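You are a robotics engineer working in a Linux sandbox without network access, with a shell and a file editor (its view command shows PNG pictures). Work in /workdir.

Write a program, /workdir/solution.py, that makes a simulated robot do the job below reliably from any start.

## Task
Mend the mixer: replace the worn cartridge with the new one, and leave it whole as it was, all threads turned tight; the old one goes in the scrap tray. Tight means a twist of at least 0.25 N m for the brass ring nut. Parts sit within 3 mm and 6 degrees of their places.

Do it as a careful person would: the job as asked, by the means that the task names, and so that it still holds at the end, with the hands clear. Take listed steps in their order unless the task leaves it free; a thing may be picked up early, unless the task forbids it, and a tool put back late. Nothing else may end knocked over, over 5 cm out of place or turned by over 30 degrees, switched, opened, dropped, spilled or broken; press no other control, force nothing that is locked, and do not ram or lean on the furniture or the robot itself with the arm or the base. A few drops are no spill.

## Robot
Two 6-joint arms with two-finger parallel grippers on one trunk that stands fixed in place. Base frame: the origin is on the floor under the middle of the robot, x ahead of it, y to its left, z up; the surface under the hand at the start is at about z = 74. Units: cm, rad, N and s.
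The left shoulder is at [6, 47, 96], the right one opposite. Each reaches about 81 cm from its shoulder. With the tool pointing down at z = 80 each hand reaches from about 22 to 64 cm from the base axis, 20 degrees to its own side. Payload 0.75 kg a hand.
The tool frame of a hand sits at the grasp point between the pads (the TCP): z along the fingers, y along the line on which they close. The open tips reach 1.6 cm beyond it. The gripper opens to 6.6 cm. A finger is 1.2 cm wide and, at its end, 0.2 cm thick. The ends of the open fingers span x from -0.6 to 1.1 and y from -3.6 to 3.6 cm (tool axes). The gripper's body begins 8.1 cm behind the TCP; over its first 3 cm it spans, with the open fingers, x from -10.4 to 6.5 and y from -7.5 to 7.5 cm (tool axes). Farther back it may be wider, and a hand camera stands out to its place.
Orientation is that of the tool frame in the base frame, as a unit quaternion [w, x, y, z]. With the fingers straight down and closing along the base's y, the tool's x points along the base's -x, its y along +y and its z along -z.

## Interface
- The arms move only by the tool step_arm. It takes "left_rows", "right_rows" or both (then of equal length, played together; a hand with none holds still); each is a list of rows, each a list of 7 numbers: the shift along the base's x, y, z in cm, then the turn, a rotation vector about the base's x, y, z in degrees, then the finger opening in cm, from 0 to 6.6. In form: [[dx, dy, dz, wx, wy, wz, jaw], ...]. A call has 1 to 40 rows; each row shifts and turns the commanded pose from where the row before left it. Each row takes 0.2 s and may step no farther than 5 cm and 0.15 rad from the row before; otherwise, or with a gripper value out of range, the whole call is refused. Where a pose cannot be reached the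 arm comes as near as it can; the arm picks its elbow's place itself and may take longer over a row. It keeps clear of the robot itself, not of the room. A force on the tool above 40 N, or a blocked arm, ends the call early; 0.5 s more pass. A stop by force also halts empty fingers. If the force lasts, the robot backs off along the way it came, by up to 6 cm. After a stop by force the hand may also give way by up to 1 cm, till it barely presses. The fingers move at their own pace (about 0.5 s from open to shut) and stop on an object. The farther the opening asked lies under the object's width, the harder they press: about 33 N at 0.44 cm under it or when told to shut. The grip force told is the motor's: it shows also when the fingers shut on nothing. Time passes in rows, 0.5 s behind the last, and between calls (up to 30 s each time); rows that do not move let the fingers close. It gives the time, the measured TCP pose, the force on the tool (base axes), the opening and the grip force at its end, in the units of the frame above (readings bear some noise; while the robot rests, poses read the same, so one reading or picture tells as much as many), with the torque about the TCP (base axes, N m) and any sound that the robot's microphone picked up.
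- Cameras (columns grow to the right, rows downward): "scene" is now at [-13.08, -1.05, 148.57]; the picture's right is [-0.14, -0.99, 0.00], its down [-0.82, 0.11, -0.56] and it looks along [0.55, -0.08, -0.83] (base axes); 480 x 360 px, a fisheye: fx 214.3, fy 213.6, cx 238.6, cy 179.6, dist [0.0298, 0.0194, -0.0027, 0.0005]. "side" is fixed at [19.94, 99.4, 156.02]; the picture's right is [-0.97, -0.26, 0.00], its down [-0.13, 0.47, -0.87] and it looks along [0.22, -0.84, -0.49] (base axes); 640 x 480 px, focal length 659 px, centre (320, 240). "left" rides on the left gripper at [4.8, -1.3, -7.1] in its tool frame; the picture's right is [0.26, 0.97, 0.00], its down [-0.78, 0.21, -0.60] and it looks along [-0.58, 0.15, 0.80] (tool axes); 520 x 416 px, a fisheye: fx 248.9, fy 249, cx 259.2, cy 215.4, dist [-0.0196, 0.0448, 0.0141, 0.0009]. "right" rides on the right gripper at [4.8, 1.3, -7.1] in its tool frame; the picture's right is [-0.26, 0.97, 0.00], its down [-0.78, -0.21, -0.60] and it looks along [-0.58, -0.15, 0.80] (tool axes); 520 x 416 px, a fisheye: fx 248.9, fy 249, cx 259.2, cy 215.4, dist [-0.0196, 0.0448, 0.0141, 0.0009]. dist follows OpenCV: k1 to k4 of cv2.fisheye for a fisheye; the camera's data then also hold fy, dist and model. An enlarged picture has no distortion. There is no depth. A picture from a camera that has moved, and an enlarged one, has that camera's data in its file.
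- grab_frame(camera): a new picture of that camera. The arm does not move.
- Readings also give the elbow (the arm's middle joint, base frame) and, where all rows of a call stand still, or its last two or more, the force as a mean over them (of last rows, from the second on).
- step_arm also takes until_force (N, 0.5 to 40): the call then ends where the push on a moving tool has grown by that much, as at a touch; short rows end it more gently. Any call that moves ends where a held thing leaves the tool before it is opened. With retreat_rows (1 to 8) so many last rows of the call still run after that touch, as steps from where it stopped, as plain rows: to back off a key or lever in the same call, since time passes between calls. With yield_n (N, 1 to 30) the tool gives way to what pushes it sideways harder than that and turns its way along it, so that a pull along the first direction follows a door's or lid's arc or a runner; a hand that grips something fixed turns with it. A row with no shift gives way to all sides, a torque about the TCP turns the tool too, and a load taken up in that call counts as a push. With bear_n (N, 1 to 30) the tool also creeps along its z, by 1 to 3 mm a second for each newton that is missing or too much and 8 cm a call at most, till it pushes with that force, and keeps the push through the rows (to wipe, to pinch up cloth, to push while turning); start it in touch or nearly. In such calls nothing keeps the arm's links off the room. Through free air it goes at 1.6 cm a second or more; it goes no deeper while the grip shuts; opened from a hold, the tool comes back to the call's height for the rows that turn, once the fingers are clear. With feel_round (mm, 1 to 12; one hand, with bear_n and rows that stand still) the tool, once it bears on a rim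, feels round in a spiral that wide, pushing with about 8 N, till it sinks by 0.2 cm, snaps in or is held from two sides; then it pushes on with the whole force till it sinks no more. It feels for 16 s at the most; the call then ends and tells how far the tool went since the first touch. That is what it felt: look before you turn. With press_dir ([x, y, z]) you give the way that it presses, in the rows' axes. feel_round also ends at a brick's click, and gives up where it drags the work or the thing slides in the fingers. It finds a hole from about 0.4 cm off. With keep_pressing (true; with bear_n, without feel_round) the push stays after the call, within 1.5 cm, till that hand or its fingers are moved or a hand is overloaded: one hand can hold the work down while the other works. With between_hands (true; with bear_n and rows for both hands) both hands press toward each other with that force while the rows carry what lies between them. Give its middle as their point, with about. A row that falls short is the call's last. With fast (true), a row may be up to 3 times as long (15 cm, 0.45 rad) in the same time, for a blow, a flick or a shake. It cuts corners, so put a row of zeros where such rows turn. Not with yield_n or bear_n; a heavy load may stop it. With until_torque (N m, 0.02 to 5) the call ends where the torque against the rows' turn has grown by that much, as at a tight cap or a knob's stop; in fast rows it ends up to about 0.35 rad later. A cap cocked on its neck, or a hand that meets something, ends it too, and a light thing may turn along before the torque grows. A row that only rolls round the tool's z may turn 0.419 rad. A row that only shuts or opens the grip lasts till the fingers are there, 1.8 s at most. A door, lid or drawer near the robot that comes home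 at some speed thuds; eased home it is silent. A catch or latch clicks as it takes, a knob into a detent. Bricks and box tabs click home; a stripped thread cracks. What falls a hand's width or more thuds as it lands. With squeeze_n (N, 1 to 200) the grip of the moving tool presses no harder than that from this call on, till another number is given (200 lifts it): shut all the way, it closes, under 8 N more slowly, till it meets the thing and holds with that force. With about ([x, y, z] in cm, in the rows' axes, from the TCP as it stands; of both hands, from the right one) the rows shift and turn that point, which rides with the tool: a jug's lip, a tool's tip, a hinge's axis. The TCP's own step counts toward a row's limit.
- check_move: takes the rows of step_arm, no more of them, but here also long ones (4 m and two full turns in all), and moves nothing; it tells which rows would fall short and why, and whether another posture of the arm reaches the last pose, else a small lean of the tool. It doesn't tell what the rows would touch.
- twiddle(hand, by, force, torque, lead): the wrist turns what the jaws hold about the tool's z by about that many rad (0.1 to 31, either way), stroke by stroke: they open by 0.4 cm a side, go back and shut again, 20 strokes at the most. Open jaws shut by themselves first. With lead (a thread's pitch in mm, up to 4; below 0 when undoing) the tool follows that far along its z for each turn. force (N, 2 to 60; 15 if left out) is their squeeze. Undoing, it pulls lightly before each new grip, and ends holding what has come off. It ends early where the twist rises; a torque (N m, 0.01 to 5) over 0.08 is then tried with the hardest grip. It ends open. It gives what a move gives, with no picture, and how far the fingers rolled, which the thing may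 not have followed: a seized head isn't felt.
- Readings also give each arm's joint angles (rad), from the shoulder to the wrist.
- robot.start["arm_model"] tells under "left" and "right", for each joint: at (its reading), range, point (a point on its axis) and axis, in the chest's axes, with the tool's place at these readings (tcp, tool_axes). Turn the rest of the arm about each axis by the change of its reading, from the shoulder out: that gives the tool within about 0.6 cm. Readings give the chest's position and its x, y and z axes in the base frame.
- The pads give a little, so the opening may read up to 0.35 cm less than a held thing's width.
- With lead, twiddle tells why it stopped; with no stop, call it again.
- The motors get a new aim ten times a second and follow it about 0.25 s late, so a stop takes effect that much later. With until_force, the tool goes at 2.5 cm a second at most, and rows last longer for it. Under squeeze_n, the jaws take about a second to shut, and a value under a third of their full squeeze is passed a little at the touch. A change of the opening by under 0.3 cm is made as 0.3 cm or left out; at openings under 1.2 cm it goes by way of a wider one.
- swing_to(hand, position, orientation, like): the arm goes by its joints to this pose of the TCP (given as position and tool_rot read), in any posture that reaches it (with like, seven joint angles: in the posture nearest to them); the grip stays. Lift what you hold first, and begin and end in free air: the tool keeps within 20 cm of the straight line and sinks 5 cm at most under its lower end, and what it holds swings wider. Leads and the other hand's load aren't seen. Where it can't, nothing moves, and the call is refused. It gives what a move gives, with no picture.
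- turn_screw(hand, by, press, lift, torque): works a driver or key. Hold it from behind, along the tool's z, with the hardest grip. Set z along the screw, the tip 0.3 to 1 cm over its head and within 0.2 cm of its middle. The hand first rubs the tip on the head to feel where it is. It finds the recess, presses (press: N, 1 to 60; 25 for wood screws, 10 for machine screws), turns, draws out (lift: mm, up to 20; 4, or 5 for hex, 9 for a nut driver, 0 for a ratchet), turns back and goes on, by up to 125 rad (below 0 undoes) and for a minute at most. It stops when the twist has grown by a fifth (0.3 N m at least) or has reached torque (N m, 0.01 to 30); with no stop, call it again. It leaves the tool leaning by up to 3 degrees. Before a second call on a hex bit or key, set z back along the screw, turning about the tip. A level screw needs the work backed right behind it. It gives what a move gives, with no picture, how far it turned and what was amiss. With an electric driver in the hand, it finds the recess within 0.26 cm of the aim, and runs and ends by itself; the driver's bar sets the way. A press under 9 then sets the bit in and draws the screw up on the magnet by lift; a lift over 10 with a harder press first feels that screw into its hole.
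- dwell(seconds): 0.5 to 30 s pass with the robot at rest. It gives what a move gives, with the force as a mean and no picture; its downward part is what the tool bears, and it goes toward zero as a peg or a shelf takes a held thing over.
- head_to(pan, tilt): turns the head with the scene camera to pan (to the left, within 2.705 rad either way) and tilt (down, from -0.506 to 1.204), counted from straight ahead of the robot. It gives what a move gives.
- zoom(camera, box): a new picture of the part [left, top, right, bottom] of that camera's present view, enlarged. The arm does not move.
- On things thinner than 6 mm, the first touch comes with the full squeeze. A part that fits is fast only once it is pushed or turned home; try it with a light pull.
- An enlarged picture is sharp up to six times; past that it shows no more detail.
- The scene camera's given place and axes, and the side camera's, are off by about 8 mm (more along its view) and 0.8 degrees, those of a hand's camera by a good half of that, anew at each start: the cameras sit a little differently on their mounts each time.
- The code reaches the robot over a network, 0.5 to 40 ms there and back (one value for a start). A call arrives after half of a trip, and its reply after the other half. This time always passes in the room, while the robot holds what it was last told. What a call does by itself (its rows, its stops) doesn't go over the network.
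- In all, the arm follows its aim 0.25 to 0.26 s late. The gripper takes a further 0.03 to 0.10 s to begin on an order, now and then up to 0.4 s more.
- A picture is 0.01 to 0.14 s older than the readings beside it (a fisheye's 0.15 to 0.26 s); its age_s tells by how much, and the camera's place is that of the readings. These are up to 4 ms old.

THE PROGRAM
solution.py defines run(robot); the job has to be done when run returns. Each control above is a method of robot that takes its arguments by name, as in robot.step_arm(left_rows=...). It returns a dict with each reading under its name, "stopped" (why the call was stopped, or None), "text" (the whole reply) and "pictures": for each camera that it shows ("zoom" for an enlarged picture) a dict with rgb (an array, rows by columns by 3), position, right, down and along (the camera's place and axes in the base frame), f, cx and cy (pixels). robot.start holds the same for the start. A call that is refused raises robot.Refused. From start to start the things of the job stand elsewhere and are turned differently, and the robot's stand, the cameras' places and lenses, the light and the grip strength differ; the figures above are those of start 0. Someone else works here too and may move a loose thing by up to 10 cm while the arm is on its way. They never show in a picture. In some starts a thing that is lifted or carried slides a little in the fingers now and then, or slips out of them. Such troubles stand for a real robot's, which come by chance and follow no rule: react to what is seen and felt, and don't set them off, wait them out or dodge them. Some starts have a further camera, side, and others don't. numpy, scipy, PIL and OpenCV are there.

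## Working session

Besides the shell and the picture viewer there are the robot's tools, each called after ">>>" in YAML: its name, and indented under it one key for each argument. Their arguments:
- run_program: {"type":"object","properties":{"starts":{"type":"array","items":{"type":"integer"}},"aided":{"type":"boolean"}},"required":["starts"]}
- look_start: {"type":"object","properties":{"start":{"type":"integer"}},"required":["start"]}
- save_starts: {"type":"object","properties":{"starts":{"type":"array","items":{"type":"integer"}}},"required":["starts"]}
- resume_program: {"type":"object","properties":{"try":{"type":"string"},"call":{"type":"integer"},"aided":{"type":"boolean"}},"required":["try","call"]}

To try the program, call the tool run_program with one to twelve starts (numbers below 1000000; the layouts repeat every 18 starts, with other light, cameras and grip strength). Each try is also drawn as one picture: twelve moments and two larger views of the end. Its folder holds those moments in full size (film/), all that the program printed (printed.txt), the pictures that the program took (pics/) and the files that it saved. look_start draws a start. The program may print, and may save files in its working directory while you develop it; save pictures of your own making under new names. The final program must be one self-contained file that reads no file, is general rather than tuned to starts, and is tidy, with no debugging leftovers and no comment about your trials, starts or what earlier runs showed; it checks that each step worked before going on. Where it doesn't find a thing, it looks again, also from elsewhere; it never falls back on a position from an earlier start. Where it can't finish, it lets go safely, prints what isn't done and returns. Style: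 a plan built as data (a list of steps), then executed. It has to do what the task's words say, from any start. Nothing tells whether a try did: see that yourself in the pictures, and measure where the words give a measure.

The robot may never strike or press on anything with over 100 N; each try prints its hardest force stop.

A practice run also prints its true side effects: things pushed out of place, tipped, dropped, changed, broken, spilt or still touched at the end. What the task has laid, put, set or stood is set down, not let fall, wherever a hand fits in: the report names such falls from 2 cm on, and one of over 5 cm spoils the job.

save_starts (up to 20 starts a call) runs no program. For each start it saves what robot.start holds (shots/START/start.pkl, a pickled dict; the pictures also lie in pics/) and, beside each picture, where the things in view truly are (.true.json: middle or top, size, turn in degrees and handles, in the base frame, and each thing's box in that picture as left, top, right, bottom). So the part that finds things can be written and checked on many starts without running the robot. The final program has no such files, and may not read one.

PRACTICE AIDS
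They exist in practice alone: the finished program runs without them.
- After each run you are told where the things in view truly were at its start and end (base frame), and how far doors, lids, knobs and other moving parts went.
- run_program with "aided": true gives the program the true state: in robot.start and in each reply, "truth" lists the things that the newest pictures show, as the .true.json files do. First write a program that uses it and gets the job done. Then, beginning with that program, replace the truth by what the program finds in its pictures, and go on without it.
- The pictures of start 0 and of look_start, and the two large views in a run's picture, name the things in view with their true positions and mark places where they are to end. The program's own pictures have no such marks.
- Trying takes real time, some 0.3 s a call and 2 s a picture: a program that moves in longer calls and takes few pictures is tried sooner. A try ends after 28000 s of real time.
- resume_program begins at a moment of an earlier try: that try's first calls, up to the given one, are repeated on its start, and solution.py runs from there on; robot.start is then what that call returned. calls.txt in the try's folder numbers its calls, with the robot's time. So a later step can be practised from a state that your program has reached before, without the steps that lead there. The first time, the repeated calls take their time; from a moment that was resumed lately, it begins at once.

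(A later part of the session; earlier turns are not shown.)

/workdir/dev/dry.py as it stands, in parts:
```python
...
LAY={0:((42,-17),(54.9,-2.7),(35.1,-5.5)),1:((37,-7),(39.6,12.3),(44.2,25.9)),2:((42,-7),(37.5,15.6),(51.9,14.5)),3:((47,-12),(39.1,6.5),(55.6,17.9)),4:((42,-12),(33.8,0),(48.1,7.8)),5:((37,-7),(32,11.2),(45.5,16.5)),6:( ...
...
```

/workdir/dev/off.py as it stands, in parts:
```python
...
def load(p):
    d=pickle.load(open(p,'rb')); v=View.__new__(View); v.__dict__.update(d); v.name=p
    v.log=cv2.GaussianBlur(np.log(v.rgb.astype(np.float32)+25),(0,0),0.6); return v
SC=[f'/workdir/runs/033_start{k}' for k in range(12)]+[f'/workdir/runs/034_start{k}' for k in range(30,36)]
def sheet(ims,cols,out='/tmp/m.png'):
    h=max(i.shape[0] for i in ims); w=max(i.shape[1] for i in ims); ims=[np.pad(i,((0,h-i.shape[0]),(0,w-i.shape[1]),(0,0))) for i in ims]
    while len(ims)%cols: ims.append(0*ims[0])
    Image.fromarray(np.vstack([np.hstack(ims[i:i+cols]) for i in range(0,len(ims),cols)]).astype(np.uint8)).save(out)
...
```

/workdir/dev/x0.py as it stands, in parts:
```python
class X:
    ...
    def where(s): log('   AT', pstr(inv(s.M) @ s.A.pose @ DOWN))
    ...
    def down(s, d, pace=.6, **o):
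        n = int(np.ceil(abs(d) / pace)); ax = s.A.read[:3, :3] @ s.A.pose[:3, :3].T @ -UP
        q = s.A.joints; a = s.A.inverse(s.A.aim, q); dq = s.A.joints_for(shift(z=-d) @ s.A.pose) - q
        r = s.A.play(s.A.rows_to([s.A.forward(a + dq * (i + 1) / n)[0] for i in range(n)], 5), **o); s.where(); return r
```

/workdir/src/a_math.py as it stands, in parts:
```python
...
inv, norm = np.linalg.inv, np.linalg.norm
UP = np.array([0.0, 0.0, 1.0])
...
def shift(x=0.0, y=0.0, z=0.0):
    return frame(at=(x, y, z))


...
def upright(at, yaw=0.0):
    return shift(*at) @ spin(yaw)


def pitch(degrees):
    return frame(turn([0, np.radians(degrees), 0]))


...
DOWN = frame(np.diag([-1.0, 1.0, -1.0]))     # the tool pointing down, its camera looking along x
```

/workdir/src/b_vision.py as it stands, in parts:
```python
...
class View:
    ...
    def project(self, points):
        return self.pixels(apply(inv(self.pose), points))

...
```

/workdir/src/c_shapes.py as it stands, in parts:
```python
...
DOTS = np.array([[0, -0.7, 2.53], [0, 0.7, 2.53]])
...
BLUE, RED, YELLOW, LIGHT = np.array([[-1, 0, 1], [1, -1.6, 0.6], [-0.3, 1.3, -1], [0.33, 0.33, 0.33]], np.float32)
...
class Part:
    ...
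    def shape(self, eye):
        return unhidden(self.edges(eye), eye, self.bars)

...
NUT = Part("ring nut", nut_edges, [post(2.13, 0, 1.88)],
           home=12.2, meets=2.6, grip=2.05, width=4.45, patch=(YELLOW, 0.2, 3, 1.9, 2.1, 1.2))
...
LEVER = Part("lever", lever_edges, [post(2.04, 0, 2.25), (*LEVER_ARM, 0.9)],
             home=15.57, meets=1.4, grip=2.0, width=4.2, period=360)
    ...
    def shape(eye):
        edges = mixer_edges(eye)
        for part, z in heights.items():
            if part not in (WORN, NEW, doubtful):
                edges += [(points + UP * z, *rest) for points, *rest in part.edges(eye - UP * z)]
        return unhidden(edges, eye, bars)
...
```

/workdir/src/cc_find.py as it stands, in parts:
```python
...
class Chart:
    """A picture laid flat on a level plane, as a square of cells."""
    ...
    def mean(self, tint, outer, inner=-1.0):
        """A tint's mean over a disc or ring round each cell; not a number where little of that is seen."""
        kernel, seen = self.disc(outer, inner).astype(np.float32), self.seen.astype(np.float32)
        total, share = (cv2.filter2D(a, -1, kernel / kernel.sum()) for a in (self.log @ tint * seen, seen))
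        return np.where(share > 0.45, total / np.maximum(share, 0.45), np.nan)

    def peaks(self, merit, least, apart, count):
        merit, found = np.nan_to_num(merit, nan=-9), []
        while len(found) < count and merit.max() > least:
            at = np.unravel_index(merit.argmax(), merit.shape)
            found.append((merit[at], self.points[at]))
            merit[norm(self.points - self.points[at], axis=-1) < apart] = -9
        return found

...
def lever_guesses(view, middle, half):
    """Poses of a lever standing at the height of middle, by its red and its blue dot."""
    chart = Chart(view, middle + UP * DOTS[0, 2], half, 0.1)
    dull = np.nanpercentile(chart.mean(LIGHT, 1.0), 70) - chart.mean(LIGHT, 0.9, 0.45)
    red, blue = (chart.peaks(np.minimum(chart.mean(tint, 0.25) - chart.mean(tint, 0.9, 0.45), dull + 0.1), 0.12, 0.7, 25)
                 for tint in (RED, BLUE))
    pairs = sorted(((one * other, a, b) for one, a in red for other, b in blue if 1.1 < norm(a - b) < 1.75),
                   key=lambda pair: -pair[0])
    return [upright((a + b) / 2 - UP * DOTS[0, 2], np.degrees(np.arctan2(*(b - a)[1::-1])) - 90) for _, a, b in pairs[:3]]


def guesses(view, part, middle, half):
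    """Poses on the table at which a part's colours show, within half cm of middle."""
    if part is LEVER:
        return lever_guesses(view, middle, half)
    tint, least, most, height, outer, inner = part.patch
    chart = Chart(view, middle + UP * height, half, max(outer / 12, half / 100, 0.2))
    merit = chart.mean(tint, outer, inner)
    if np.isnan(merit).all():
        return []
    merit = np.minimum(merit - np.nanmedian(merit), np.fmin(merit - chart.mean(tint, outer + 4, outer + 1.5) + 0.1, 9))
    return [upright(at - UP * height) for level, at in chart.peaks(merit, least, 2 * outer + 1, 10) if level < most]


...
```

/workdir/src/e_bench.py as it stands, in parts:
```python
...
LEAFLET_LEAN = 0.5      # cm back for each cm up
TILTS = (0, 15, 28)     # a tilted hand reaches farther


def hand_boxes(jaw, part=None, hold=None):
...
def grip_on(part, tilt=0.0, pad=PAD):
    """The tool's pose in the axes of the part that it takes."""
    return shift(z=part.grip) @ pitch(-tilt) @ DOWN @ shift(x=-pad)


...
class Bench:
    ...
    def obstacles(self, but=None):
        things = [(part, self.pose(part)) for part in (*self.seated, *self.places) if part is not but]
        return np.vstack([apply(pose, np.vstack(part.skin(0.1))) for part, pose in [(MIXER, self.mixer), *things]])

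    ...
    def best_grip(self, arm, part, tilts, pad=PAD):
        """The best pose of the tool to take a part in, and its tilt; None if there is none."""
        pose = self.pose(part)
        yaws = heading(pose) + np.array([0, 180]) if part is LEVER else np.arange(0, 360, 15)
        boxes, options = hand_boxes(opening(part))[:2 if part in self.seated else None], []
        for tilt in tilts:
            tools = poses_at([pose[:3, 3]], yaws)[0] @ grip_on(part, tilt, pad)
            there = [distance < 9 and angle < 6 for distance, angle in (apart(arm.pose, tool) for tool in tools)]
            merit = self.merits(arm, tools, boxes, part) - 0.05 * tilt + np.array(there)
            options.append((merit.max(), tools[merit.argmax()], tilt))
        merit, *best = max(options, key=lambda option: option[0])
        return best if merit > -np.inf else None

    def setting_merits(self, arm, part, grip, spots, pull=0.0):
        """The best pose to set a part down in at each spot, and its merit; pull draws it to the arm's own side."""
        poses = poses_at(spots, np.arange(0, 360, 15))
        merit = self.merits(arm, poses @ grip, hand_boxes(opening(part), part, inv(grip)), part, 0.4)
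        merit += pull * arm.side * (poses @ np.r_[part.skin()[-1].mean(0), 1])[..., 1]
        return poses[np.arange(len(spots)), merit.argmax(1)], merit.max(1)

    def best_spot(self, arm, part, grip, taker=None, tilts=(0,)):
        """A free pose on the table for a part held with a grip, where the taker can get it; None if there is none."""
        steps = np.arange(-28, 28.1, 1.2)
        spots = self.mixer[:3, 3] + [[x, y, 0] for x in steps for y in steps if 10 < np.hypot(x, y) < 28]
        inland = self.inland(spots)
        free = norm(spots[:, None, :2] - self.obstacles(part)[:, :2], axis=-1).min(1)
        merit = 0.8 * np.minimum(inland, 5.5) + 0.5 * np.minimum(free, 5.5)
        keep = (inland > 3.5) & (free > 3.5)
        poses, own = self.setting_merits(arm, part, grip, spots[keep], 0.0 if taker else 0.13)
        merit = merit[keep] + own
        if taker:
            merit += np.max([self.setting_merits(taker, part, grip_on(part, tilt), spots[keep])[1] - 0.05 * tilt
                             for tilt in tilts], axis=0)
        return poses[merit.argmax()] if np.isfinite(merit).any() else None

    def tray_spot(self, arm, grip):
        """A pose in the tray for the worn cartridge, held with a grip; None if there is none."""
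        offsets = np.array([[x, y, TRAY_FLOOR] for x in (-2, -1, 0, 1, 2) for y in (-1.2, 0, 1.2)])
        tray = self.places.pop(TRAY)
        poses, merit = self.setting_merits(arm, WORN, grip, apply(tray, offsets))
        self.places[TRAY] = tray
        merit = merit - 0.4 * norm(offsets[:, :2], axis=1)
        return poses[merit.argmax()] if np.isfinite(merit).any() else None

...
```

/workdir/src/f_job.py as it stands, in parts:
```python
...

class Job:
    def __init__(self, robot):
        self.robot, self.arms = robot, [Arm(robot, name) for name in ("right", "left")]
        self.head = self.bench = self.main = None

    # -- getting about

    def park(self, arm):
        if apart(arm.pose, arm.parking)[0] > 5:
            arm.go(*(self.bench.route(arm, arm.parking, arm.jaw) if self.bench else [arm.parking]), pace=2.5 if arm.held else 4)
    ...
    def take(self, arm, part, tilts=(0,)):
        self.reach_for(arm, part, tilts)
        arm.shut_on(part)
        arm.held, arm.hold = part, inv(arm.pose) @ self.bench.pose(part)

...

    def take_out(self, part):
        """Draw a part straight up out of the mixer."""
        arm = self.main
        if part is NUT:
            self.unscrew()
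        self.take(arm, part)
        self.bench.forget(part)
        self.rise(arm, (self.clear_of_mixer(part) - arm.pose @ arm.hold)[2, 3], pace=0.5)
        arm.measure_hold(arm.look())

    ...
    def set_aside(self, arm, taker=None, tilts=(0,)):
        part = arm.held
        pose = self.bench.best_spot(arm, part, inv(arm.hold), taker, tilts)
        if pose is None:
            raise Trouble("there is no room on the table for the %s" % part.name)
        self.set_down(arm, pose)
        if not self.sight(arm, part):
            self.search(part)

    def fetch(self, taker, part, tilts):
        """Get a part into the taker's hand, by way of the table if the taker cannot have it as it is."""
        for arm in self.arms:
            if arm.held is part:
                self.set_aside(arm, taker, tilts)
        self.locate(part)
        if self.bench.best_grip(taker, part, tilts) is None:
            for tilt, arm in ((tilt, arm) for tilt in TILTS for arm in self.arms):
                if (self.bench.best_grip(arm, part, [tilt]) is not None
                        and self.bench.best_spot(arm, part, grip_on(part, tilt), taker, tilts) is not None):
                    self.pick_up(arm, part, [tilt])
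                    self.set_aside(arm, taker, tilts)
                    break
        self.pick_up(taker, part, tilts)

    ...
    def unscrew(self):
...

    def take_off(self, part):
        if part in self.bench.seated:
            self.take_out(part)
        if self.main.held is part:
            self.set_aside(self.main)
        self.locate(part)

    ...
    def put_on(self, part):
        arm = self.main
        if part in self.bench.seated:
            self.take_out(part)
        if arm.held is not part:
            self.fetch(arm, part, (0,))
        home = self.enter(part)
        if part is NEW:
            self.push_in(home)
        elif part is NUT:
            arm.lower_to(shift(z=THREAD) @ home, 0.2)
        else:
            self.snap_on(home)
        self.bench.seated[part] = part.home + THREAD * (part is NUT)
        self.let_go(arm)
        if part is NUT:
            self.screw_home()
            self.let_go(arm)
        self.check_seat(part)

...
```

```bash
cd /workdir && cat dev/dry.py; cat /tmp/t2.py; cat dev/lg.py dev/lt.sh mont.py
```

```text
exec(open('/workdir/dev/off.py').read())
LAY={0:((42,-17),(54.9,-2.7),(35.1,-5.5)),1:((37,-7),(39.6,12.3),(44.2,25.9)),2:((42,-7),(37.5,15.6),(51.9,14.5)),3:((47,-12),(39.1,6.5),(55.6,17.9)),4:((42,-12),(33.8,0),(48.1,7.8)),5:((37,-7),(32,11.2),(45.5,16.5)),6:((47,-22),(56.8,-3.6),(45.5,9.1)),7:((42,-17),(28.6,-12.2),(33.5,-1.4)),8:((42,-12),(52,5.7),(39.8,26.1)),9:((47,-17),(47.6,-2.9),(51.5,9.3)),10:((42,-7),(30.4,-2.9),(33.8,15.6)),11:((37,-12),(27.2,.8),(38.4,26.7)),12:((42,-22),(50,-7),(35.3,11.3)),13:((42,-12),(34.7,1.6),(32.7,18.7)),14:((42,-22),(35.8,-7.9),(34.2,3.1)),15:((47,-17),(47.9,7.1),(51.9,19.5)),16:((47,-17),(52.3,-4.3),(52.3,10.7)),17:((42,-12),(29,-8.5),(43.9,7.4))}
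class R: Refused=KeyError
class DArm(Arm):
    def go(s,*poses,pace=0,jaw=None):
        p=np.array(s.joints_along(between([s.pose,*poses],2.5))); s.joints=p[-1]; s.jaw=jaw or s.jaw; J.q3=min(J.q3,np.degrees(p[:,2].min()))
        if (p<s.limits[:,0]+.05).any() or (p>s.limits[:,1]-.05).any(): J.out.append('L%s'%np.degrees(p[((p<s.limits[:,0]+.05)|(p>s.limits[:,1]-.05)).any(1)][-1]).round())
    def settle(s,pose,**k): s.go(pose)
    def lower(s,cm): s.go(shift(z=-cm)@s.pose); return {'text':'snap'}
    def grip(s,jaw):
        s.gap=s.jaw=jaw
        if jaw>0: s.held=None
    def shut_on(s,p): s.gap=p.width
    def look(s): return True
    def measure_hold(s,v): pass
class DJob(Job):
    def sight(s,*a): return True
    def sight_mixer(s,*a): return True
    def unscrew(s): pass
    def screw_home(s): pass
    def check_seat(s,p): pass
    def travel(s,arm,goal,jaw=OPEN):
        st=arm.pose; r=s.bench.route(arm,goal,jaw); s.room=min(s.room,s.bench.room(between([st,*r],1),hand_boxes(arm.gap if arm.held else jaw,arm.held,arm.hold),table=True).min())
        if arm.held: s.top=max(s.top,max((p@arm.hold)[2,3] for p in r)-74)
        Job.travel(s,arm,goal,jaw)
    def set_down(s,arm,pose):
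        p=arm.held; t=pose@inv(arm.hold); s.out.append(f'{arm.name[0]}:{p.name[:4]}({pose[0,3]:.0f},{pose[1,3]:.0f}) t{lean(t@DOWN):.0f} r{s.bench.room([t],hand_boxes(opening(p),p,arm.hold),p)[0]:.1f}')
        s.marks.append((p,pose,t,arm.name)); Job.set_down(s,arm,pose)
    def take(s,arm,part,tilts=(0,)):
        Job.take(s,arm,part,tilts)
        if part not in s.bench.seated:
            r=s.bench.room([arm.pose],hand_boxes(opening(part)),part)[0]
            if r<2: s.out.append(f'(take {part.name[:4]} r{r:.1f})')
ims=[]; rng=np.random.default_rng(int(sys.argv[1]) if len(sys.argv)>1 else 0); move=float(sys.argv[2]) if len(sys.argv)>2 else 0
for d in SC:
    k=int(d.split('start')[-1])%18; m,c,t=LAY[k]; t0=time.time()
    r=R(); r.start=pickle.load(open(f'/workdir/shots/{k}/start.pkl','rb'))
    J=DJob.__new__(DJob); J.robot=r; J.arms=[DArm(r,n) for n in('right','left')]; J.bench=None; J.out=[]; J.marks=[]; J.q3=99; J.room=9; J.top=0; J.main=J.arms[0]
    for a in J.arms: J.park(a)
    v=load(d+'/all.pkl'); at=np.array([*m,74.])
    front=nearest_border(v,at,180,4,(-35,35),-LIGHT/.2); sides=[nearest_border(v,at,w,4,(-15,15),-LIGHT/.2) for w in(-90,90)]; lf=nearest_border(v,at+[-3,25,0],0,24,(-25,25),BLUE/.09)
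    B=J.bench=Bench(upright(at,-35),[e for e in(front,*sides,lf) if e is not None],lf)
    B.places[NEW]=upright((*c,74),rng.uniform(0,180)); B.places[TRAY]=upright((*t,74),v.truth.get('scrap tray',{'yaw':0})['yaw'])
    if move:
        p=[NEW,TRAY][rng.integers(2)]
        for _ in range(200):
            a=rng.uniform(0,6.3); q=shift(move*np.cos(a),move*np.sin(a))@B.places[p]; rad=2.5 if p is NEW else 7
            if B.inland(q[:3,3])>rad and norm(B.obstacles(p)[:,:2]-q[:2,3],axis=1).min()>rad: B.places[p]=q; break
        J.out.append(f'[{p.name[:4]}->{q[0,3]:.0f},{q[1,3]:.0f}]')
    new0=B.places[NEW]; ob=B.obstacles()
    try:
        for name,f,*a in PLAN[4:]: getattr(J,f.__name__)(*a)
    except Trouble as e: J.out.append(f'FAIL {name}: {e}')
    print(k,f'{time.time()-t0:.0f}s q3 {J.q3:.0f} room {J.room:.1f} top {J.top:.0f}',' '.join(J.out),flush=True)
    im=np.full((260,330,3),255,np.uint8); P=lambda p:(int(165-4*(p[1]+3)),int(260-4*(p[0]-12)))
    for b in B.borders: cv2.line(im,P(apply(b,(0,-80,0))),P(apply(b,(0,80,0))),(0,0,0),1)
    for p in ob: cv2.circle(im,P(p),1,(120,120,120),-1)
    for p,pose,tl,n in J.marks:
        for q in apply(pose,np.vstack(p.skin())): cv2.circle(im,P(q),1,{LEVER:(0,0,0),DOME:(0,160,160),NUT:(220,170,0),NEW:(0,0,255),WORN:(200,0,200)}[p],-1)
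        cv2.line(im,P(apply(tl,(0,-4,0))),P(apply(tl,(0,4,0))),(0,200,0) if n=='right' else (255,0,0),1)
    cv2.putText(im,str(k),(5,20),0,.6,(0,0,0)); ims.append(im)
sheet(ims,5)
exec(open('/workdir/dev/off.py').read())
shape=mixer_shape({p:p.home for p in(WORN,NUT,DOME,LEVER)})
for R in ([1,-1.6,.6],[1,-1,0]):
  RED=np.array(R,np.float32); print(R)
  for d in SC:
    k=int(d.split('start')[-1])%18; view=load(d+'/R.pkl'); s=''
    tr=np.array(view.truth['dome cover']['centre'][:2])
    for lever in lever_guesses(view,np.array([47,-20,74+LEVER.home]),26)[:2]:
        guess,cov=inv(view.pose)@lever@shift(z=-LEVER.home),spread((2,2,.8),(.8,.8,8))
        f=fit(view,*pinned(view,guess,cov,DOTS+UP*LEVER.home,view.project(apply(lever,DOTS)),1.),shape)
        s+=f' | d{norm(lever[:2,3]-tr):.1f} y{heading(lever):.0f} sh{f.share:.2f}'
    print(k,s)
import sys,re
out=[]
for l in open(sys.argv[1]):
    l=l.rstrip()
    l=re.sub(r' t=[\d.]+ p=\[[^\]]*\]','',l); l=re.sub(r'\s+',' ',l).replace('[ ','[').replace(' ]',']').replace(', ',' ')
    l=l.replace('d[0. 0. 0.] w[0. 0. 0.] ','').replace(' step r','').replace('stopped in row','STOP').replace('(right hand): ','')
    if l.startswith(' AT'): out[-1]+=l
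    elif l.startswith(' TRUE'): out[-1]+=' <'+re.sub(r' \[[^\]]*\] yaw',' yaw',l[6:]).replace('brass ring ','').replace(' cover','').replace(' cartridge','').replace('mixer ','')+'>'
    else: out.append(l)
print('\n'.join(o[:int(sys.argv[2]) if len(sys.argv)>2 else 400] for o in out))
python3 /workdir/dev/lg.py $1 600 | grep -E 'TEST|AT|TRUE|heard' | sed -E "s/ d\[.*\] F=/ F=/; s/\{[^}]*\}//; s/the force on.*along as//; s/ Tz=.*gf=[0-9.]*//"
import sys
from PIL import Image, ImageDraw
def mont(files, out, cols=3, size=None, labels=True):
    ims=[Image.open(f).convert('RGB') for f in files]
    if size: ims=[im.resize((size,int(im.height*size/im.width)),Image.LANCZOS) for im in ims]
    w=max(i.width for i in ims); h=max(i.height for i in ims)
    rows=(len(ims)+cols-1)//cols
    M=Image.new('RGB',(w*cols,h*rows))
    for k,im in enumerate(ims):
        if labels: ImageDraw.Draw(im).text((3,3),'/'.join(files[k].split('/')[-3:])[-45:],fill=(255,255,0))
        M.paste(im,((k%cols)*w,(k//cols)*h))
    M.save(out)
if __name__=='__main__':
    mont(sys.argv[4:],sys.argv[1],int(sys.argv[2]),int(sys.argv[3]) or None)
```

```bash
cd /workdir && cat > /tmp/t3.py <<'E'
exec(open('/workdir/dev/off.py').read())
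ims=[]
for d in SC:
    k=int(d.split('start')[-1])%18
    if k not in (3,4,6,16,0,1): continue
    view=load(d+'/R.pkl'); tr=np.array(view.truth['dome cover']['centre'][:2])
    middle=np.array([47,-20,74+LEVER.home])
    chart = Chart(view, middle + UP * DOTS[0, 2], 26, 0.1)
    L=chart.mean(LIGHT, 1.0)
    dull = np.nanpercentile(L, 70) - chart.mean(LIGHT, 0.9, 0.45)
    near=norm(chart.points[...,:2]-tr,axis=-1)<3.5
    s=f'{k} pct {np.nanpercentile(L,[30,50,70,90])} '
    for tint in (RED,BLUE):
        m=chart.mean(tint, 0.25) - chart.mean(tint, 0.9, 0.45)
        mm=np.where(near,np.nan_to_num(m,nan=-9),-9); at=np.unravel_index(mm.argmax(),mm.shape)
        pk=chart.peaks(np.minimum(m,dull+.1),.12,.7,60)
        s+=f' | m {mm.max():.2f} dull {dull[at]:.2f} at {chart.points[at][:2]-tr} npk {len(pk)} rank {[i for i,(l,p) in enumerate(pk) if norm(p-chart.points[at])<.5]}'
    print(s)
    u=view.project(np.r_[tr,92]).astype(int); im=view.rgb[max(u[1]-50,0):u[1]+50,max(u[0]-50,0):u[0]+50]; ims.append(cv2.resize(im,None,fx=3,fy=3,interpolation=cv2.INTER_CUBIC))
sheet(ims,3)
E
python3 /tmp/t3.py
```

```text
0 pct [4.45 4.69 4.8  4.96]  | m 0.57 dull 0.68 at [-1.3  0. ] npk 31 rank [0] | m 0.50 dull 0.69 at [-0.6  1.2] npk 60 rank [0]
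1 pct [4.63 4.84 4.96 5.05]  | m 0.57 dull 0.58 at [-1.1 -1.7] npk 2 rank [0] | m 0.43 dull 0.59 at [-0.2 -0.6] npk 60 rank [15]
3 pct [4.48 4.76 4.87 4.91]  | m 0.48 dull 0.47 at [ 1.  -1.1] npk 3 rank [0] | m 0.34 dull 0.47 at [1.7 0.1] npk 60 rank [28]
4 pct [4.71 4.93 5.06 5.14]  | m 0.54 dull 0.57 at [-1.6  0.2] npk 9 rank [0] | m 0.38 dull 0.57 at [-0.8  1.3] npk 60 rank [31]
6 pct [4.58 4.79 4.88 5.08]  | m 0.43 dull 0.40 at [-0.1 -0.6] npk 11 rank [2] | m 0.33 dull 0.39 at [0.7 0.6] npk 60 rank [31]
16 pct [4.38 4.62 4.71 4.78]  | m 0.44 dull 0.39 at [-0.4 -1.3] npk 7 rank [0] | m 0.31 dull 0.39 at [ 0.3 -0.1] npk 60 rank [28]
```

View /tmp/m.png

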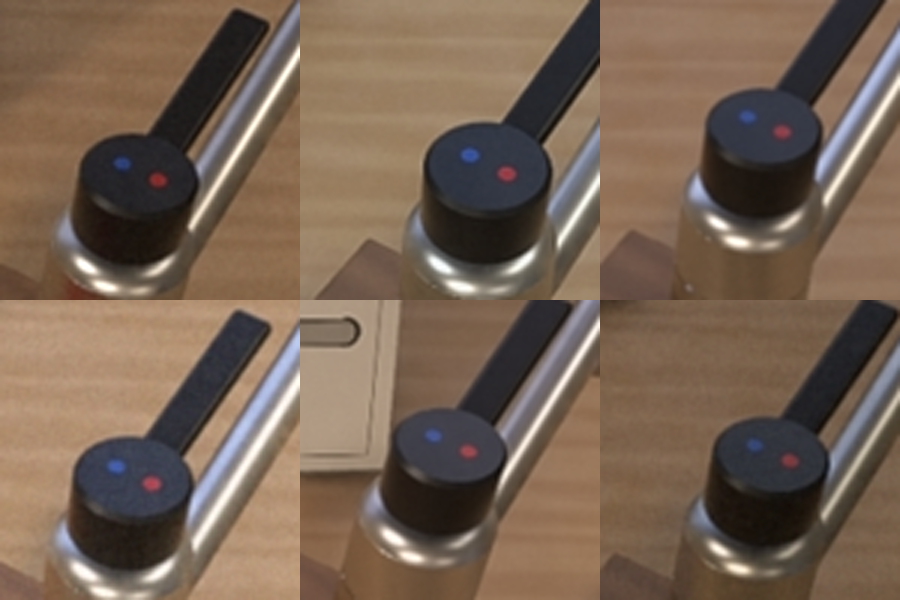

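```bash
cd /workdir && python3 - <<'E'
import re
p='src/cc_find.py'; s=open(p).read()
old=s[s.index("    red, blue = (chart.peaks("):s.index("def guesses(")]
new='''    red, blue = (np.minimum(chart.mean(tint, 0.25) - chart.mean(tint, 0.9, 0.45), dull + 0.1) for tint in (RED, BLUE))
    pairs = [(one * other, a, b) for one, a in chart.peaks(red, 0.12, 0.7, 25)
             for other, b in chart.peaks(np.where(abs(norm(chart.points - a, axis=-1) - 1.42) < 0.3, blue, 0), 0.12, 1, 1)]
    return [upright((a + b) / 2 - UP * DOTS[0, 2], np.degrees(np.arctan2(*(b - a)[1::-1])) - 90)
            for _, a, b in sorted(pairs, key=lambda pair: -pair[0])[:3]]


'''
s=s.replace(old,new); open(p,'w').write(s)
E
sed -i 's/for R in (\[1,-1.6,.6\],\[1,-1,0\]):/for R in ([1,-1.6,.6],):/' /tmp/t2.py; time python3 /tmp/t2.py
```

```text
[1, -1.6, 0.6]
0  | d1.1 y-30 sh0.67 | d17.8 y75 sh0.12
1  | d1.3 y-39 sh0.73 | d34.1 y127 sh0.17
2  | d1.0 y-34 sh0.68 | d23.2 y144 sh0.20
3  | d1.4 y-30 sh0.65 | d22.6 y141 sh0.15
4  | d1.4 y-36 sh0.67 | d16.4 y101 sh0.14
5  | d0.2 y-34 sh0.67 | d32.2 y127 sh0.14
6  | d0.3 y-34 sh0.66 | d27.6 y122 sh0.09
7  | d1.2 y-37 sh0.74 | d19.4 y90 sh0.18
8  | d1.0 y-36 sh0.69 | d28.9 y70 sh0.17
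9  | d1.3 y-39 sh0.69 | d21.3 y86 sh0.16
10  | d1.4 y-36 sh0.67
11  | d1.9 y-34 sh0.72 | d19.9 y-21 sh0.14
12  | d2.1 y-30 sh0.61 | d16.1 y59 sh0.13
13  | d0.6 y-36 sh0.65 | d21.1 y129 sh0.15
14  | d1.5 y-36 sh0.65 | d26.8 y90 sh0.17
15  | d3.1 y-37 sh0.69
16  | d0.7 y-30 sh0.65 | d21.9 y135 sh0.05
17  | d0.8 y-34 sh0.71 | d16.4 y128 sh0.06
real	0m54.135s
user	0m55.577s
sys	0m1.192s
```

```bash
cd /workdir && cat /tmp/t.py; ls -la dev/borders.pkl
```

```text
exec(open('/workdir/dev/off.py').read())
out={}
shape=mixer_shape({p:p.home for p in(WORN,NUT,DOME,LEVER)})
for d in SC:
    k=int(d.split('start')[-1])%18; view=load(d+'/R.pkl'); M=None
    for lever in lever_guesses(view,np.array([47,-20,74+LEVER.home]),26):
        guess,cov=inv(view.pose)@lever@shift(z=-LEVER.home),spread((2,2,.8),(.8,.8,8))
        f=fit(view,*pinned(view,guess,cov,DOTS+UP*LEVER.home,view.project(apply(lever,DOTS)),1.),shape)
        if f.share>.45: M=stood(view,f.pose); break
    v=load(d+'/all.pkl'); at=M[:3,3]
    front=nearest_border(v,at,180,4,(-35,35),-LIGHT/.2); sides=[nearest_border(v,at,w,4,(-15,15),-LIGHT/.2) for w in(-90,90)]; lf=nearest_border(v,at+[-3,25,0],0,24,(-25,25),BLUE/.09)
    print(k,at[:2],f'{heading(M):.1f} {f.share:.2f}',[None if b is None else (round(-apply(inv(b),at)[0],1),round(heading(b))) for b in (front,*sides,lf)])
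    out[k]=[None if b is None else shift(*-at)@b for b in (front,*sides,lf)]
pickle.dump(out,open('/workdir/dev/borders.pkl','wb'))ls: cannot access 'dev/borders.pkl': No such file or directory
```

```bash
cd /workdir && python3 /tmp/t.py
```

```text
0 [ 41.33 -16.47] -34.9 0.67 [(np.float64(17.3), 180), (np.float64(16.1), -90), None, (np.float64(17.6), -14)]
1 [35.95 -8.37] -35.7 0.73 [(np.float64(14.9), 180), (np.float64(16.7), -89), None, (np.float64(27.5), 13)]
2 [41.53 -7.8 ] -35.2 0.68 [(np.float64(17.3), 180), (np.float64(16.1), -90), None, (np.float64(17.1), -8)]
3 [ 48.22 -12.63] -34.1 0.65 [(np.float64(17.9), -179), (np.float64(16.7), -89), None, (np.float64(30.7), 21)]
4 [ 40.87 -11.29] -34.9 0.67 [(np.float64(17.0), 180), (np.float64(16.1), -90), None, (np.float64(17.6), -2)]
5 [36.73 -6.86] -35.0 0.67 [(np.float64(14.9), 180), (np.float64(16.4), -89), None, (np.float64(23.5), 6)]
6 [ 47.64 -21.94] -35.0 0.66 [(np.float64(17.6), 179), (np.float64(16.1), -90), None, (np.float64(16.5), 1)]
7 [ 43.18 -17.41] -35.8 0.74 [(np.float64(17.6), 179), (np.float64(16.4), -92), None, (np.float64(10.3), -1)]
8 [ 41.26 -12.22] -35.3 0.69 [(np.float64(17.3), 179), (np.float64(16.1), -91), None, (np.float64(15.4), -3)]
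9 [ 46.29 -18.49] -35.1 0.69 [(np.float64(17.6), 180), (np.float64(16.7), -89), None, (np.float64(11.5), -1)]
10 [41.27 -5.82] -34.9 0.67 [(np.float64(17.3), 180), (np.float64(16.1), -89), None, (np.float64(18.5), -2)]
11 [ 37.4  -13.82] -34.9 0.72 [(np.float64(15.2), 180), (np.float64(16.7), -89), None, (np.float64(20.7), 16)]
12 [ 42.67 -19.91] -34.2 0.61 [(np.float64(17.3), -179), (np.float64(16.7), -87), None, (np.float64(23.0), 11)]
13 [ 42.09 -11.4 ] -34.9 0.65 [(np.float64(17.9), 180), (np.float64(16.4), -89), None, (np.float64(10.6), -22)]
14 [ 40.54 -22.06] -35.1 0.65 [(np.float64(17.0), 180), (np.float64(16.4), -88), None, (np.float64(11.2), -3)]
15 [ 49.32 -18.43] -35.5 0.69 [(np.float64(18.5), 179), (np.float64(17.0), -92), None, (np.float64(18.7), -1)]
16 [ 46.97 -17.76] -34.9 0.65 [(np.float64(17.6), 180), (np.float64(16.4), -90), None, (np.float64(29.1), 16)]
17 [ 41.24 -11.91] -34.9 0.71 [(np.float64(17.6), 180), (np.float64(16.1), -90), None, (np.float64(29.9), 13)]
```

```bash
cd /workdir && python3 - <<'E'
import re
s=open('dev/dry.py').read()
a=s.index("    front=nearest_border"); b=s.index("    B=J.bench")
s=s[:a]+"    front,*sides,lf=[None if b is None else shift(*at)@b for b in BD[k]]\n"+s[b:]
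s=s.replace("ims=[]; rng","BD=pickle.load(open('/workdir/dev/borders.pkl','rb')); import os; ONLY=[int(a) for a in os.environ.get('ONLY','').split()]\nims=[]; rng")
s=s.replace("m,c,t=LAY[k]; t0=time.time()","m,c,t=LAY[k]; t0=time.time()\n    if ONLY and k not in ONLY: continue")
open('dev/dry.py','w').write(s)
E
ONLY="7 10 17 14 11" python3 dev/dry.py; python3 - <<'E'
exec(open('/workdir/dev/off.py').read())
a=np.array(Image.open('/tmp/m.png'))
ims=[cv2.resize(load(f'/workdir/runs/033_start{k}/all.pkl').rgb,(560,560)) for k in (7,10,11)]
top=np.hstack(ims); a=np.pad(a,((0,0),(0,top.shape[1]-a.shape[1]),(0,0)))
Image.fromarray(np.vstack([top,a])).save('/tmp/m.png')
E
```

```text
7 12s q3 28 room 1.4 top 23 r:leve(30,-28) t0 r2.2 r:dome(28,-21) t0 r1.1 r:ring(43,-2) t0 r0.9 r:worn(34,-1) t0 r1.6 (take ring r0.8) (take dome r0.7)
10 6s q3 27 room 2.1 top 21 r:leve(30,-18) t0 r2.2 r:dome(31,6) t0 r1.7 FAIL take the ring nut off: there is no room on the table for the ring nut
11 19s q3 26 room 1.9 top 21 r:leve(26,-24) t0 r2.1 r:dome(38,2) t0 r2.3 r:ring(26,-9) t0 r1.7 r:worn(29,7) t0 r3.3 l:worn(38,27) t0 r1.6 (take ring r1.7)
14 13s q3 28 room 1.9 top 21 r:leve(30,-34) t0 r2.6 r:dome(31,-14) t0 r2.4 r:ring(46,-8) t0 r2.6 r:worn(34,3) t0 r1.8
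17 17s q3 26 room 1.7 top 21 r:leve(30,-23) t0 r2.2 r:dome(32,1) t0 r2.6 r:ring(28,7) t0 r2.2 r:worn(38,-0) t0 r1.7 (take worn r1.8) l:worn(44,7) t0 r1.8
```

View /tmp/m.png

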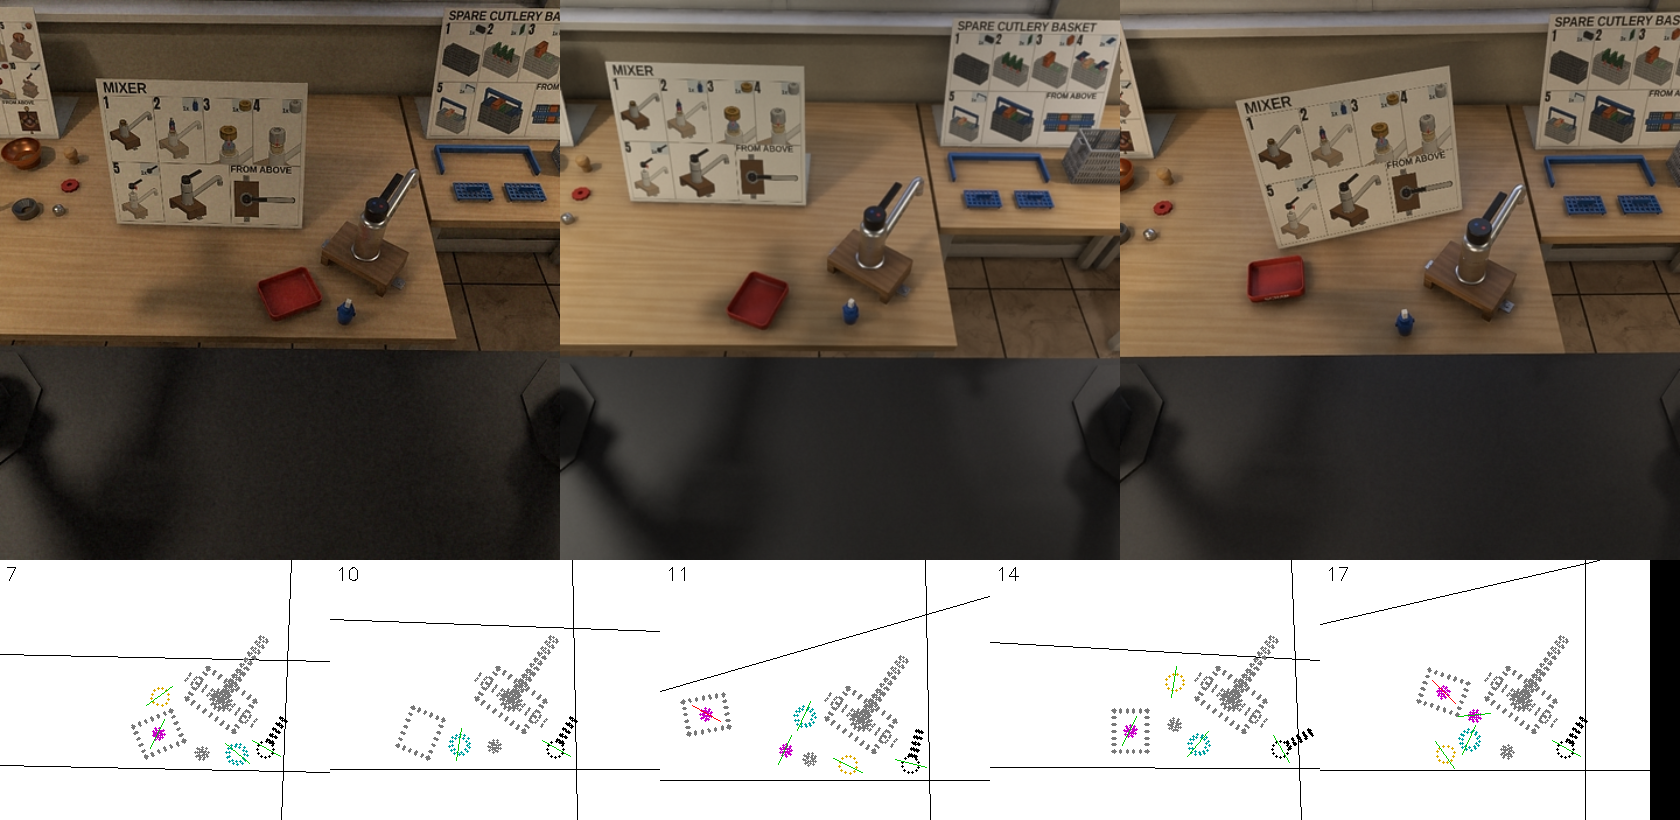

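```bash
cd /workdir && python3 - <<'E'
p='src/e_bench.py'; s=open(p).read()
s=s.replace('''    return shift(z=part.grip) @ pitch(-tilt) @ DOWN @ shift(x=-pad)
''','''    return shift(z=part.grip - 0.8) @ pitch(-tilt) @ DOWN @ shift(x=-pad, z=-0.8)
''')
old=s[s.index("    def best_spot("):s.index("    def tray_spot(")]
new='''    def best_spot(self, arm, part, grip, taker=None, tilts=(0,)):
        """The merit and pose of the best place on the table for a part held with a grip, where the taker can get it."""
        steps, radius = np.arange(-32, 32.1, 1.2), part.bars[0][2]
        spots = self.mixer[:3, 3] + [[x, y, 0] for x in steps for y in steps if 10 < np.hypot(x, y) < 32]
        inland = self.inland(spots) - radius
        free = norm(spots[:, None, :2] - self.obstacles(part)[:, :2], axis=-1).min(1) - radius
        keep = (inland > 1.4) & (free > 1.2)
        poses, merit = self.setting_merits(arm, part, grip, spots[keep], 0.0 if taker else 0.13)
        merit += (0.8 * np.minimum(inland, 3.5) + 0.5 * np.minimum(free, 3.5))[keep]
        if taker:
            merit += np.max([self.setting_merits(taker, part, grip_on(part, tilt), spots[keep])[1] - TILT_COST * tilt
                             for tilt in tilts], axis=0)
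        return merit.max(), poses[merit.argmax()]

'''
s=s.replace(old,new)
s=s.replace("- 0.05 * tilt + np.array(there)","- TILT_COST * tilt + np.array(there)")
s=s.replace("TILTS = (0, 15, 28)     # a tilted hand reaches farther\n","TILTS = (0, 15, 28)     # a tilted hand reaches farther\nTILT_COST = 0.07\n")
open(p,'w').write(s)

p='src/f_job.py'; s=open(p).read()
s=s.replace('''    def take_out(self, part):
        """Draw a part straight up out of the mixer."""
        arm = self.main
        if part is NUT:
            self.unscrew()
        self.take(arm, part)
''','''    def take_out(self, part, tilts=(0,)):
        """Draw a part straight up out of the mixer."""
        arm = self.main
        if part is NUT:
            self.unscrew()
        self.take(arm, part, tilts)
''')
s=s.replace('''        pose = self.bench.best_spot(arm, part, inv(arm.hold), taker, tilts)
        if pose is None:
''','''        merit, pose = self.bench.best_spot(arm, part, inv(arm.hold), taker, tilts)
        if merit == -np.inf:
''')
s=s.replace("and self.bench.best_spot(arm, part, grip_on(part, tilt), taker, tilts) is not None):","and self.bench.best_spot(arm, part, grip_on(part, tilt), taker, tilts)[0] > -np.inf):")
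s=s.replace('''    def take_off(self, part):
        if part in self.bench.seated:
            self.take_out(part)
''','''    def take_off(self, part):
        def merit(tilt):
            return self.bench.best_spot(self.main, part, grip_on(part, tilt))[0] - TILT_COST * tilt
        if part in self.bench.seated:
            self.take_out(part, [max(fitting_tilts(part), key=merit)])
''')
s=s.replace("self.fetch(arm, part, (0,))","self.fetch(arm, part, fitting_tilts(part))")
s=s.replace('''class Job:
''','''def fitting_tilts(part):
    """A part that has to be turned to the mixer is held with the fingers straight down."""
    return TILTS[:1 if part.period else 2]


class Job:
''')
open(p,'w').write(s)
E
(ONLY="0 1 2 3 4 5 6 7 8" python3 dev/dry.py > /tmp/d1.txt; cp /tmp/m.png /tmp/m1.png) & (sleep 1; ONLY="9 10 11 12 13 14 15 16 17" python3 dev/dry.py > /tmp/d2.txt); wait; cat /tmp/d1.txt /tmp/d2.txt
```

```text
0 22s q3 27 room 1.5 top 21 r:leve(29,-29) t0 r2.6 r:dome(29,-18) t0 r2.0 r:ring(30,4) t0 r3.1 r:worn(35,-6) t0 r1.6 r:new (39,-30) t28 r2.4 (take dome r1.9)
1 27s q3 27 room 1.0 top 23 r:leve(27,-20) t0 r1.8 r:dome(29,3) t0 r2.9 r:ring(36,-20) t15 r1.2 r:worn(25,-4) t0 r2.3 l:worn(44,26) t0 r1.6 l:new (25,-4) t0 r2.2 (take ring r1.2) (take leve r1.8)
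2 28s q3 28 room 2.0 top 21 r:leve(29,-19) t0 r2.6 r:dome(32,2) t0 r2.3 r:ring(29,-9) t0 r1.7 r:worn(28,8) t0 r2.5 l:worn(52,14) t0 r1.9 l:new (28,8) t0 r2.8 (take ring r1.8)
3 29s q3 27 room 1.9 top 21 r:leve(34,-24) t0 r2.6 r:dome(35,-4) t0 r2.5 r:ring(33,-15) t0 r1.5 r:worn(33,3) t0 r2.4 l:worn(56,18) t0 r1.7 l:new (34,3) t0 r2.9 (take ring r1.3)
4 22s q3 28 room 0.3 top 23 r:leve(29,-24) t0 r2.6 r:dome(30,-9) t0 r2.0 r:ring(30,-16) t15 r1.0 r:worn(30,5) t0 r2.5 l:worn(48,8) t0 r2.0 (take ring r0.7)
5 27s q3 29 room 1.0 top 23 r:leve(27,-20) t0 r1.8 r:dome(28,4) t0 r2.5 r:ring(36,-20) t15 r1.2 r:worn(25,-3) t0 r2.8 l:worn(46,16) t0 r2.2 l:new (25,-3) t0 r2.3 (take ring r1.2) (take leve r1.8)
6 31s q3 16 room 1.9 top 21 r:leve(34,-34) t0 r2.6 r:dome(35,-14) t0 r2.5 r:ring(40,-7) t0 r2.8 r:worn(35,-1) t0 r2.9 l:worn(46,9) t0 r1.6 r:new (37,-0) t28 r3.1
7 10s q3 27 room 0.3 top 23 r:leve(29,-29) t0 r2.6 r:dome(44,1) t15 r2.3 r:ring(30,-21) t15 r1.0 r:worn(34,-1) t0 r1.6 (take ring r1.3) (take dome r1.2)
8 29s q3 28 room 1.9 top 21 r:leve(29,-24) t0 r2.6 r:dome(32,-3) t0 r2.3 r:ring(29,-14) t0 r1.7 r:worn(30,4) t0 r2.5 l:worn(40,26) t0 r1.7 l:new (30,4) t15 r2.3 (take ring r1.8)
9 28s q3 27 room 1.6 top 21 r:leve(34,-29) t0 r2.6 r:dome(35,-9) t0 r2.5 r:ring(37,-1) t0 r2.4 r:worn(33,5) t0 r2.6 l:worn(50,10) t0 r0.7 (take new  r1.9) r:new (43,-5) t15 r2.3
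10 21s q3 27 room 0.3 top 23 r:leve(29,-19) t0 r2.6 r:dome(32,5) t0 r1.5 r:ring(30,-11) t15 r1.0 r:worn(34,-1) t0 r1.0 (take worn r0.9) l:worn(34,16) t0 r1.9 (take ring r1.3)
11 23s q3 27 room 1.9 top 21 r:leve(25,-25) t0 r2.3 r:dome(37,2) t0 r2.2 r:ring(25,-9) t0 r1.9 r:worn(27,8) t0 r2.9 l:worn(38,27) t0 r1.6
12 29s q3 26 room 1.9 top 21 r:leve(30,-35) t0 r2.3 r:dome(30,-14) t0 r2.5 r:ring(35,-7) t0 r2.8 r:worn(30,-0) t0 r3.8 l:worn(35,11) t0 r1.7
13 21s q3 28 room 0.3 top 23 r:leve(29,-24) t0 r2.6 r:dome(30,-8) t0 r2.4 r:ring(30,-16) t15 r1.0 r:worn(29,5) t0 r2.3 l:worn(33,19) t0 r1.6 (take ring r1.3)
14 18s q3 28 room 1.9 top 21 r:leve(30,-34) t0 r1.9 r:dome(30,-14) t0 r2.5 r:ring(46,-7) t0 r2.4 r:worn(34,3) t0 r1.8 (take leve r1.9)
15 32s q3 27 room 1.9 top 21 r:leve(34,-29) t0 r2.6 r:dome(35,-9) t0 r2.5 r:ring(40,-2) t0 r2.8 r:worn(34,1) t0 r2.5 l:worn(52,20) t0 r1.7 l:new (34,1) t0 r2.7
16 25s q3 26 room 1.7 top 21 r:leve(34,-29) t0 r2.6 r:dome(35,-9) t0 r2.5 r:ring(40,-2) t0 r2.8 r:worn(34,1) t0 r2.5 l:worn(51,11) t0 r0.9 (take new  r1.7) r:new (34,1) t15 r2.4
17 23s q3 26 room 0.3 top 23 r:leve(29,-24) t0 r2.6 r:dome(33,0) t0 r2.5 r:ring(30,-16) t15 r1.0 r:worn(29,6) t0 r2.4 l:worn(44,7) t0 r1.8 (take ring r1.3)
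```

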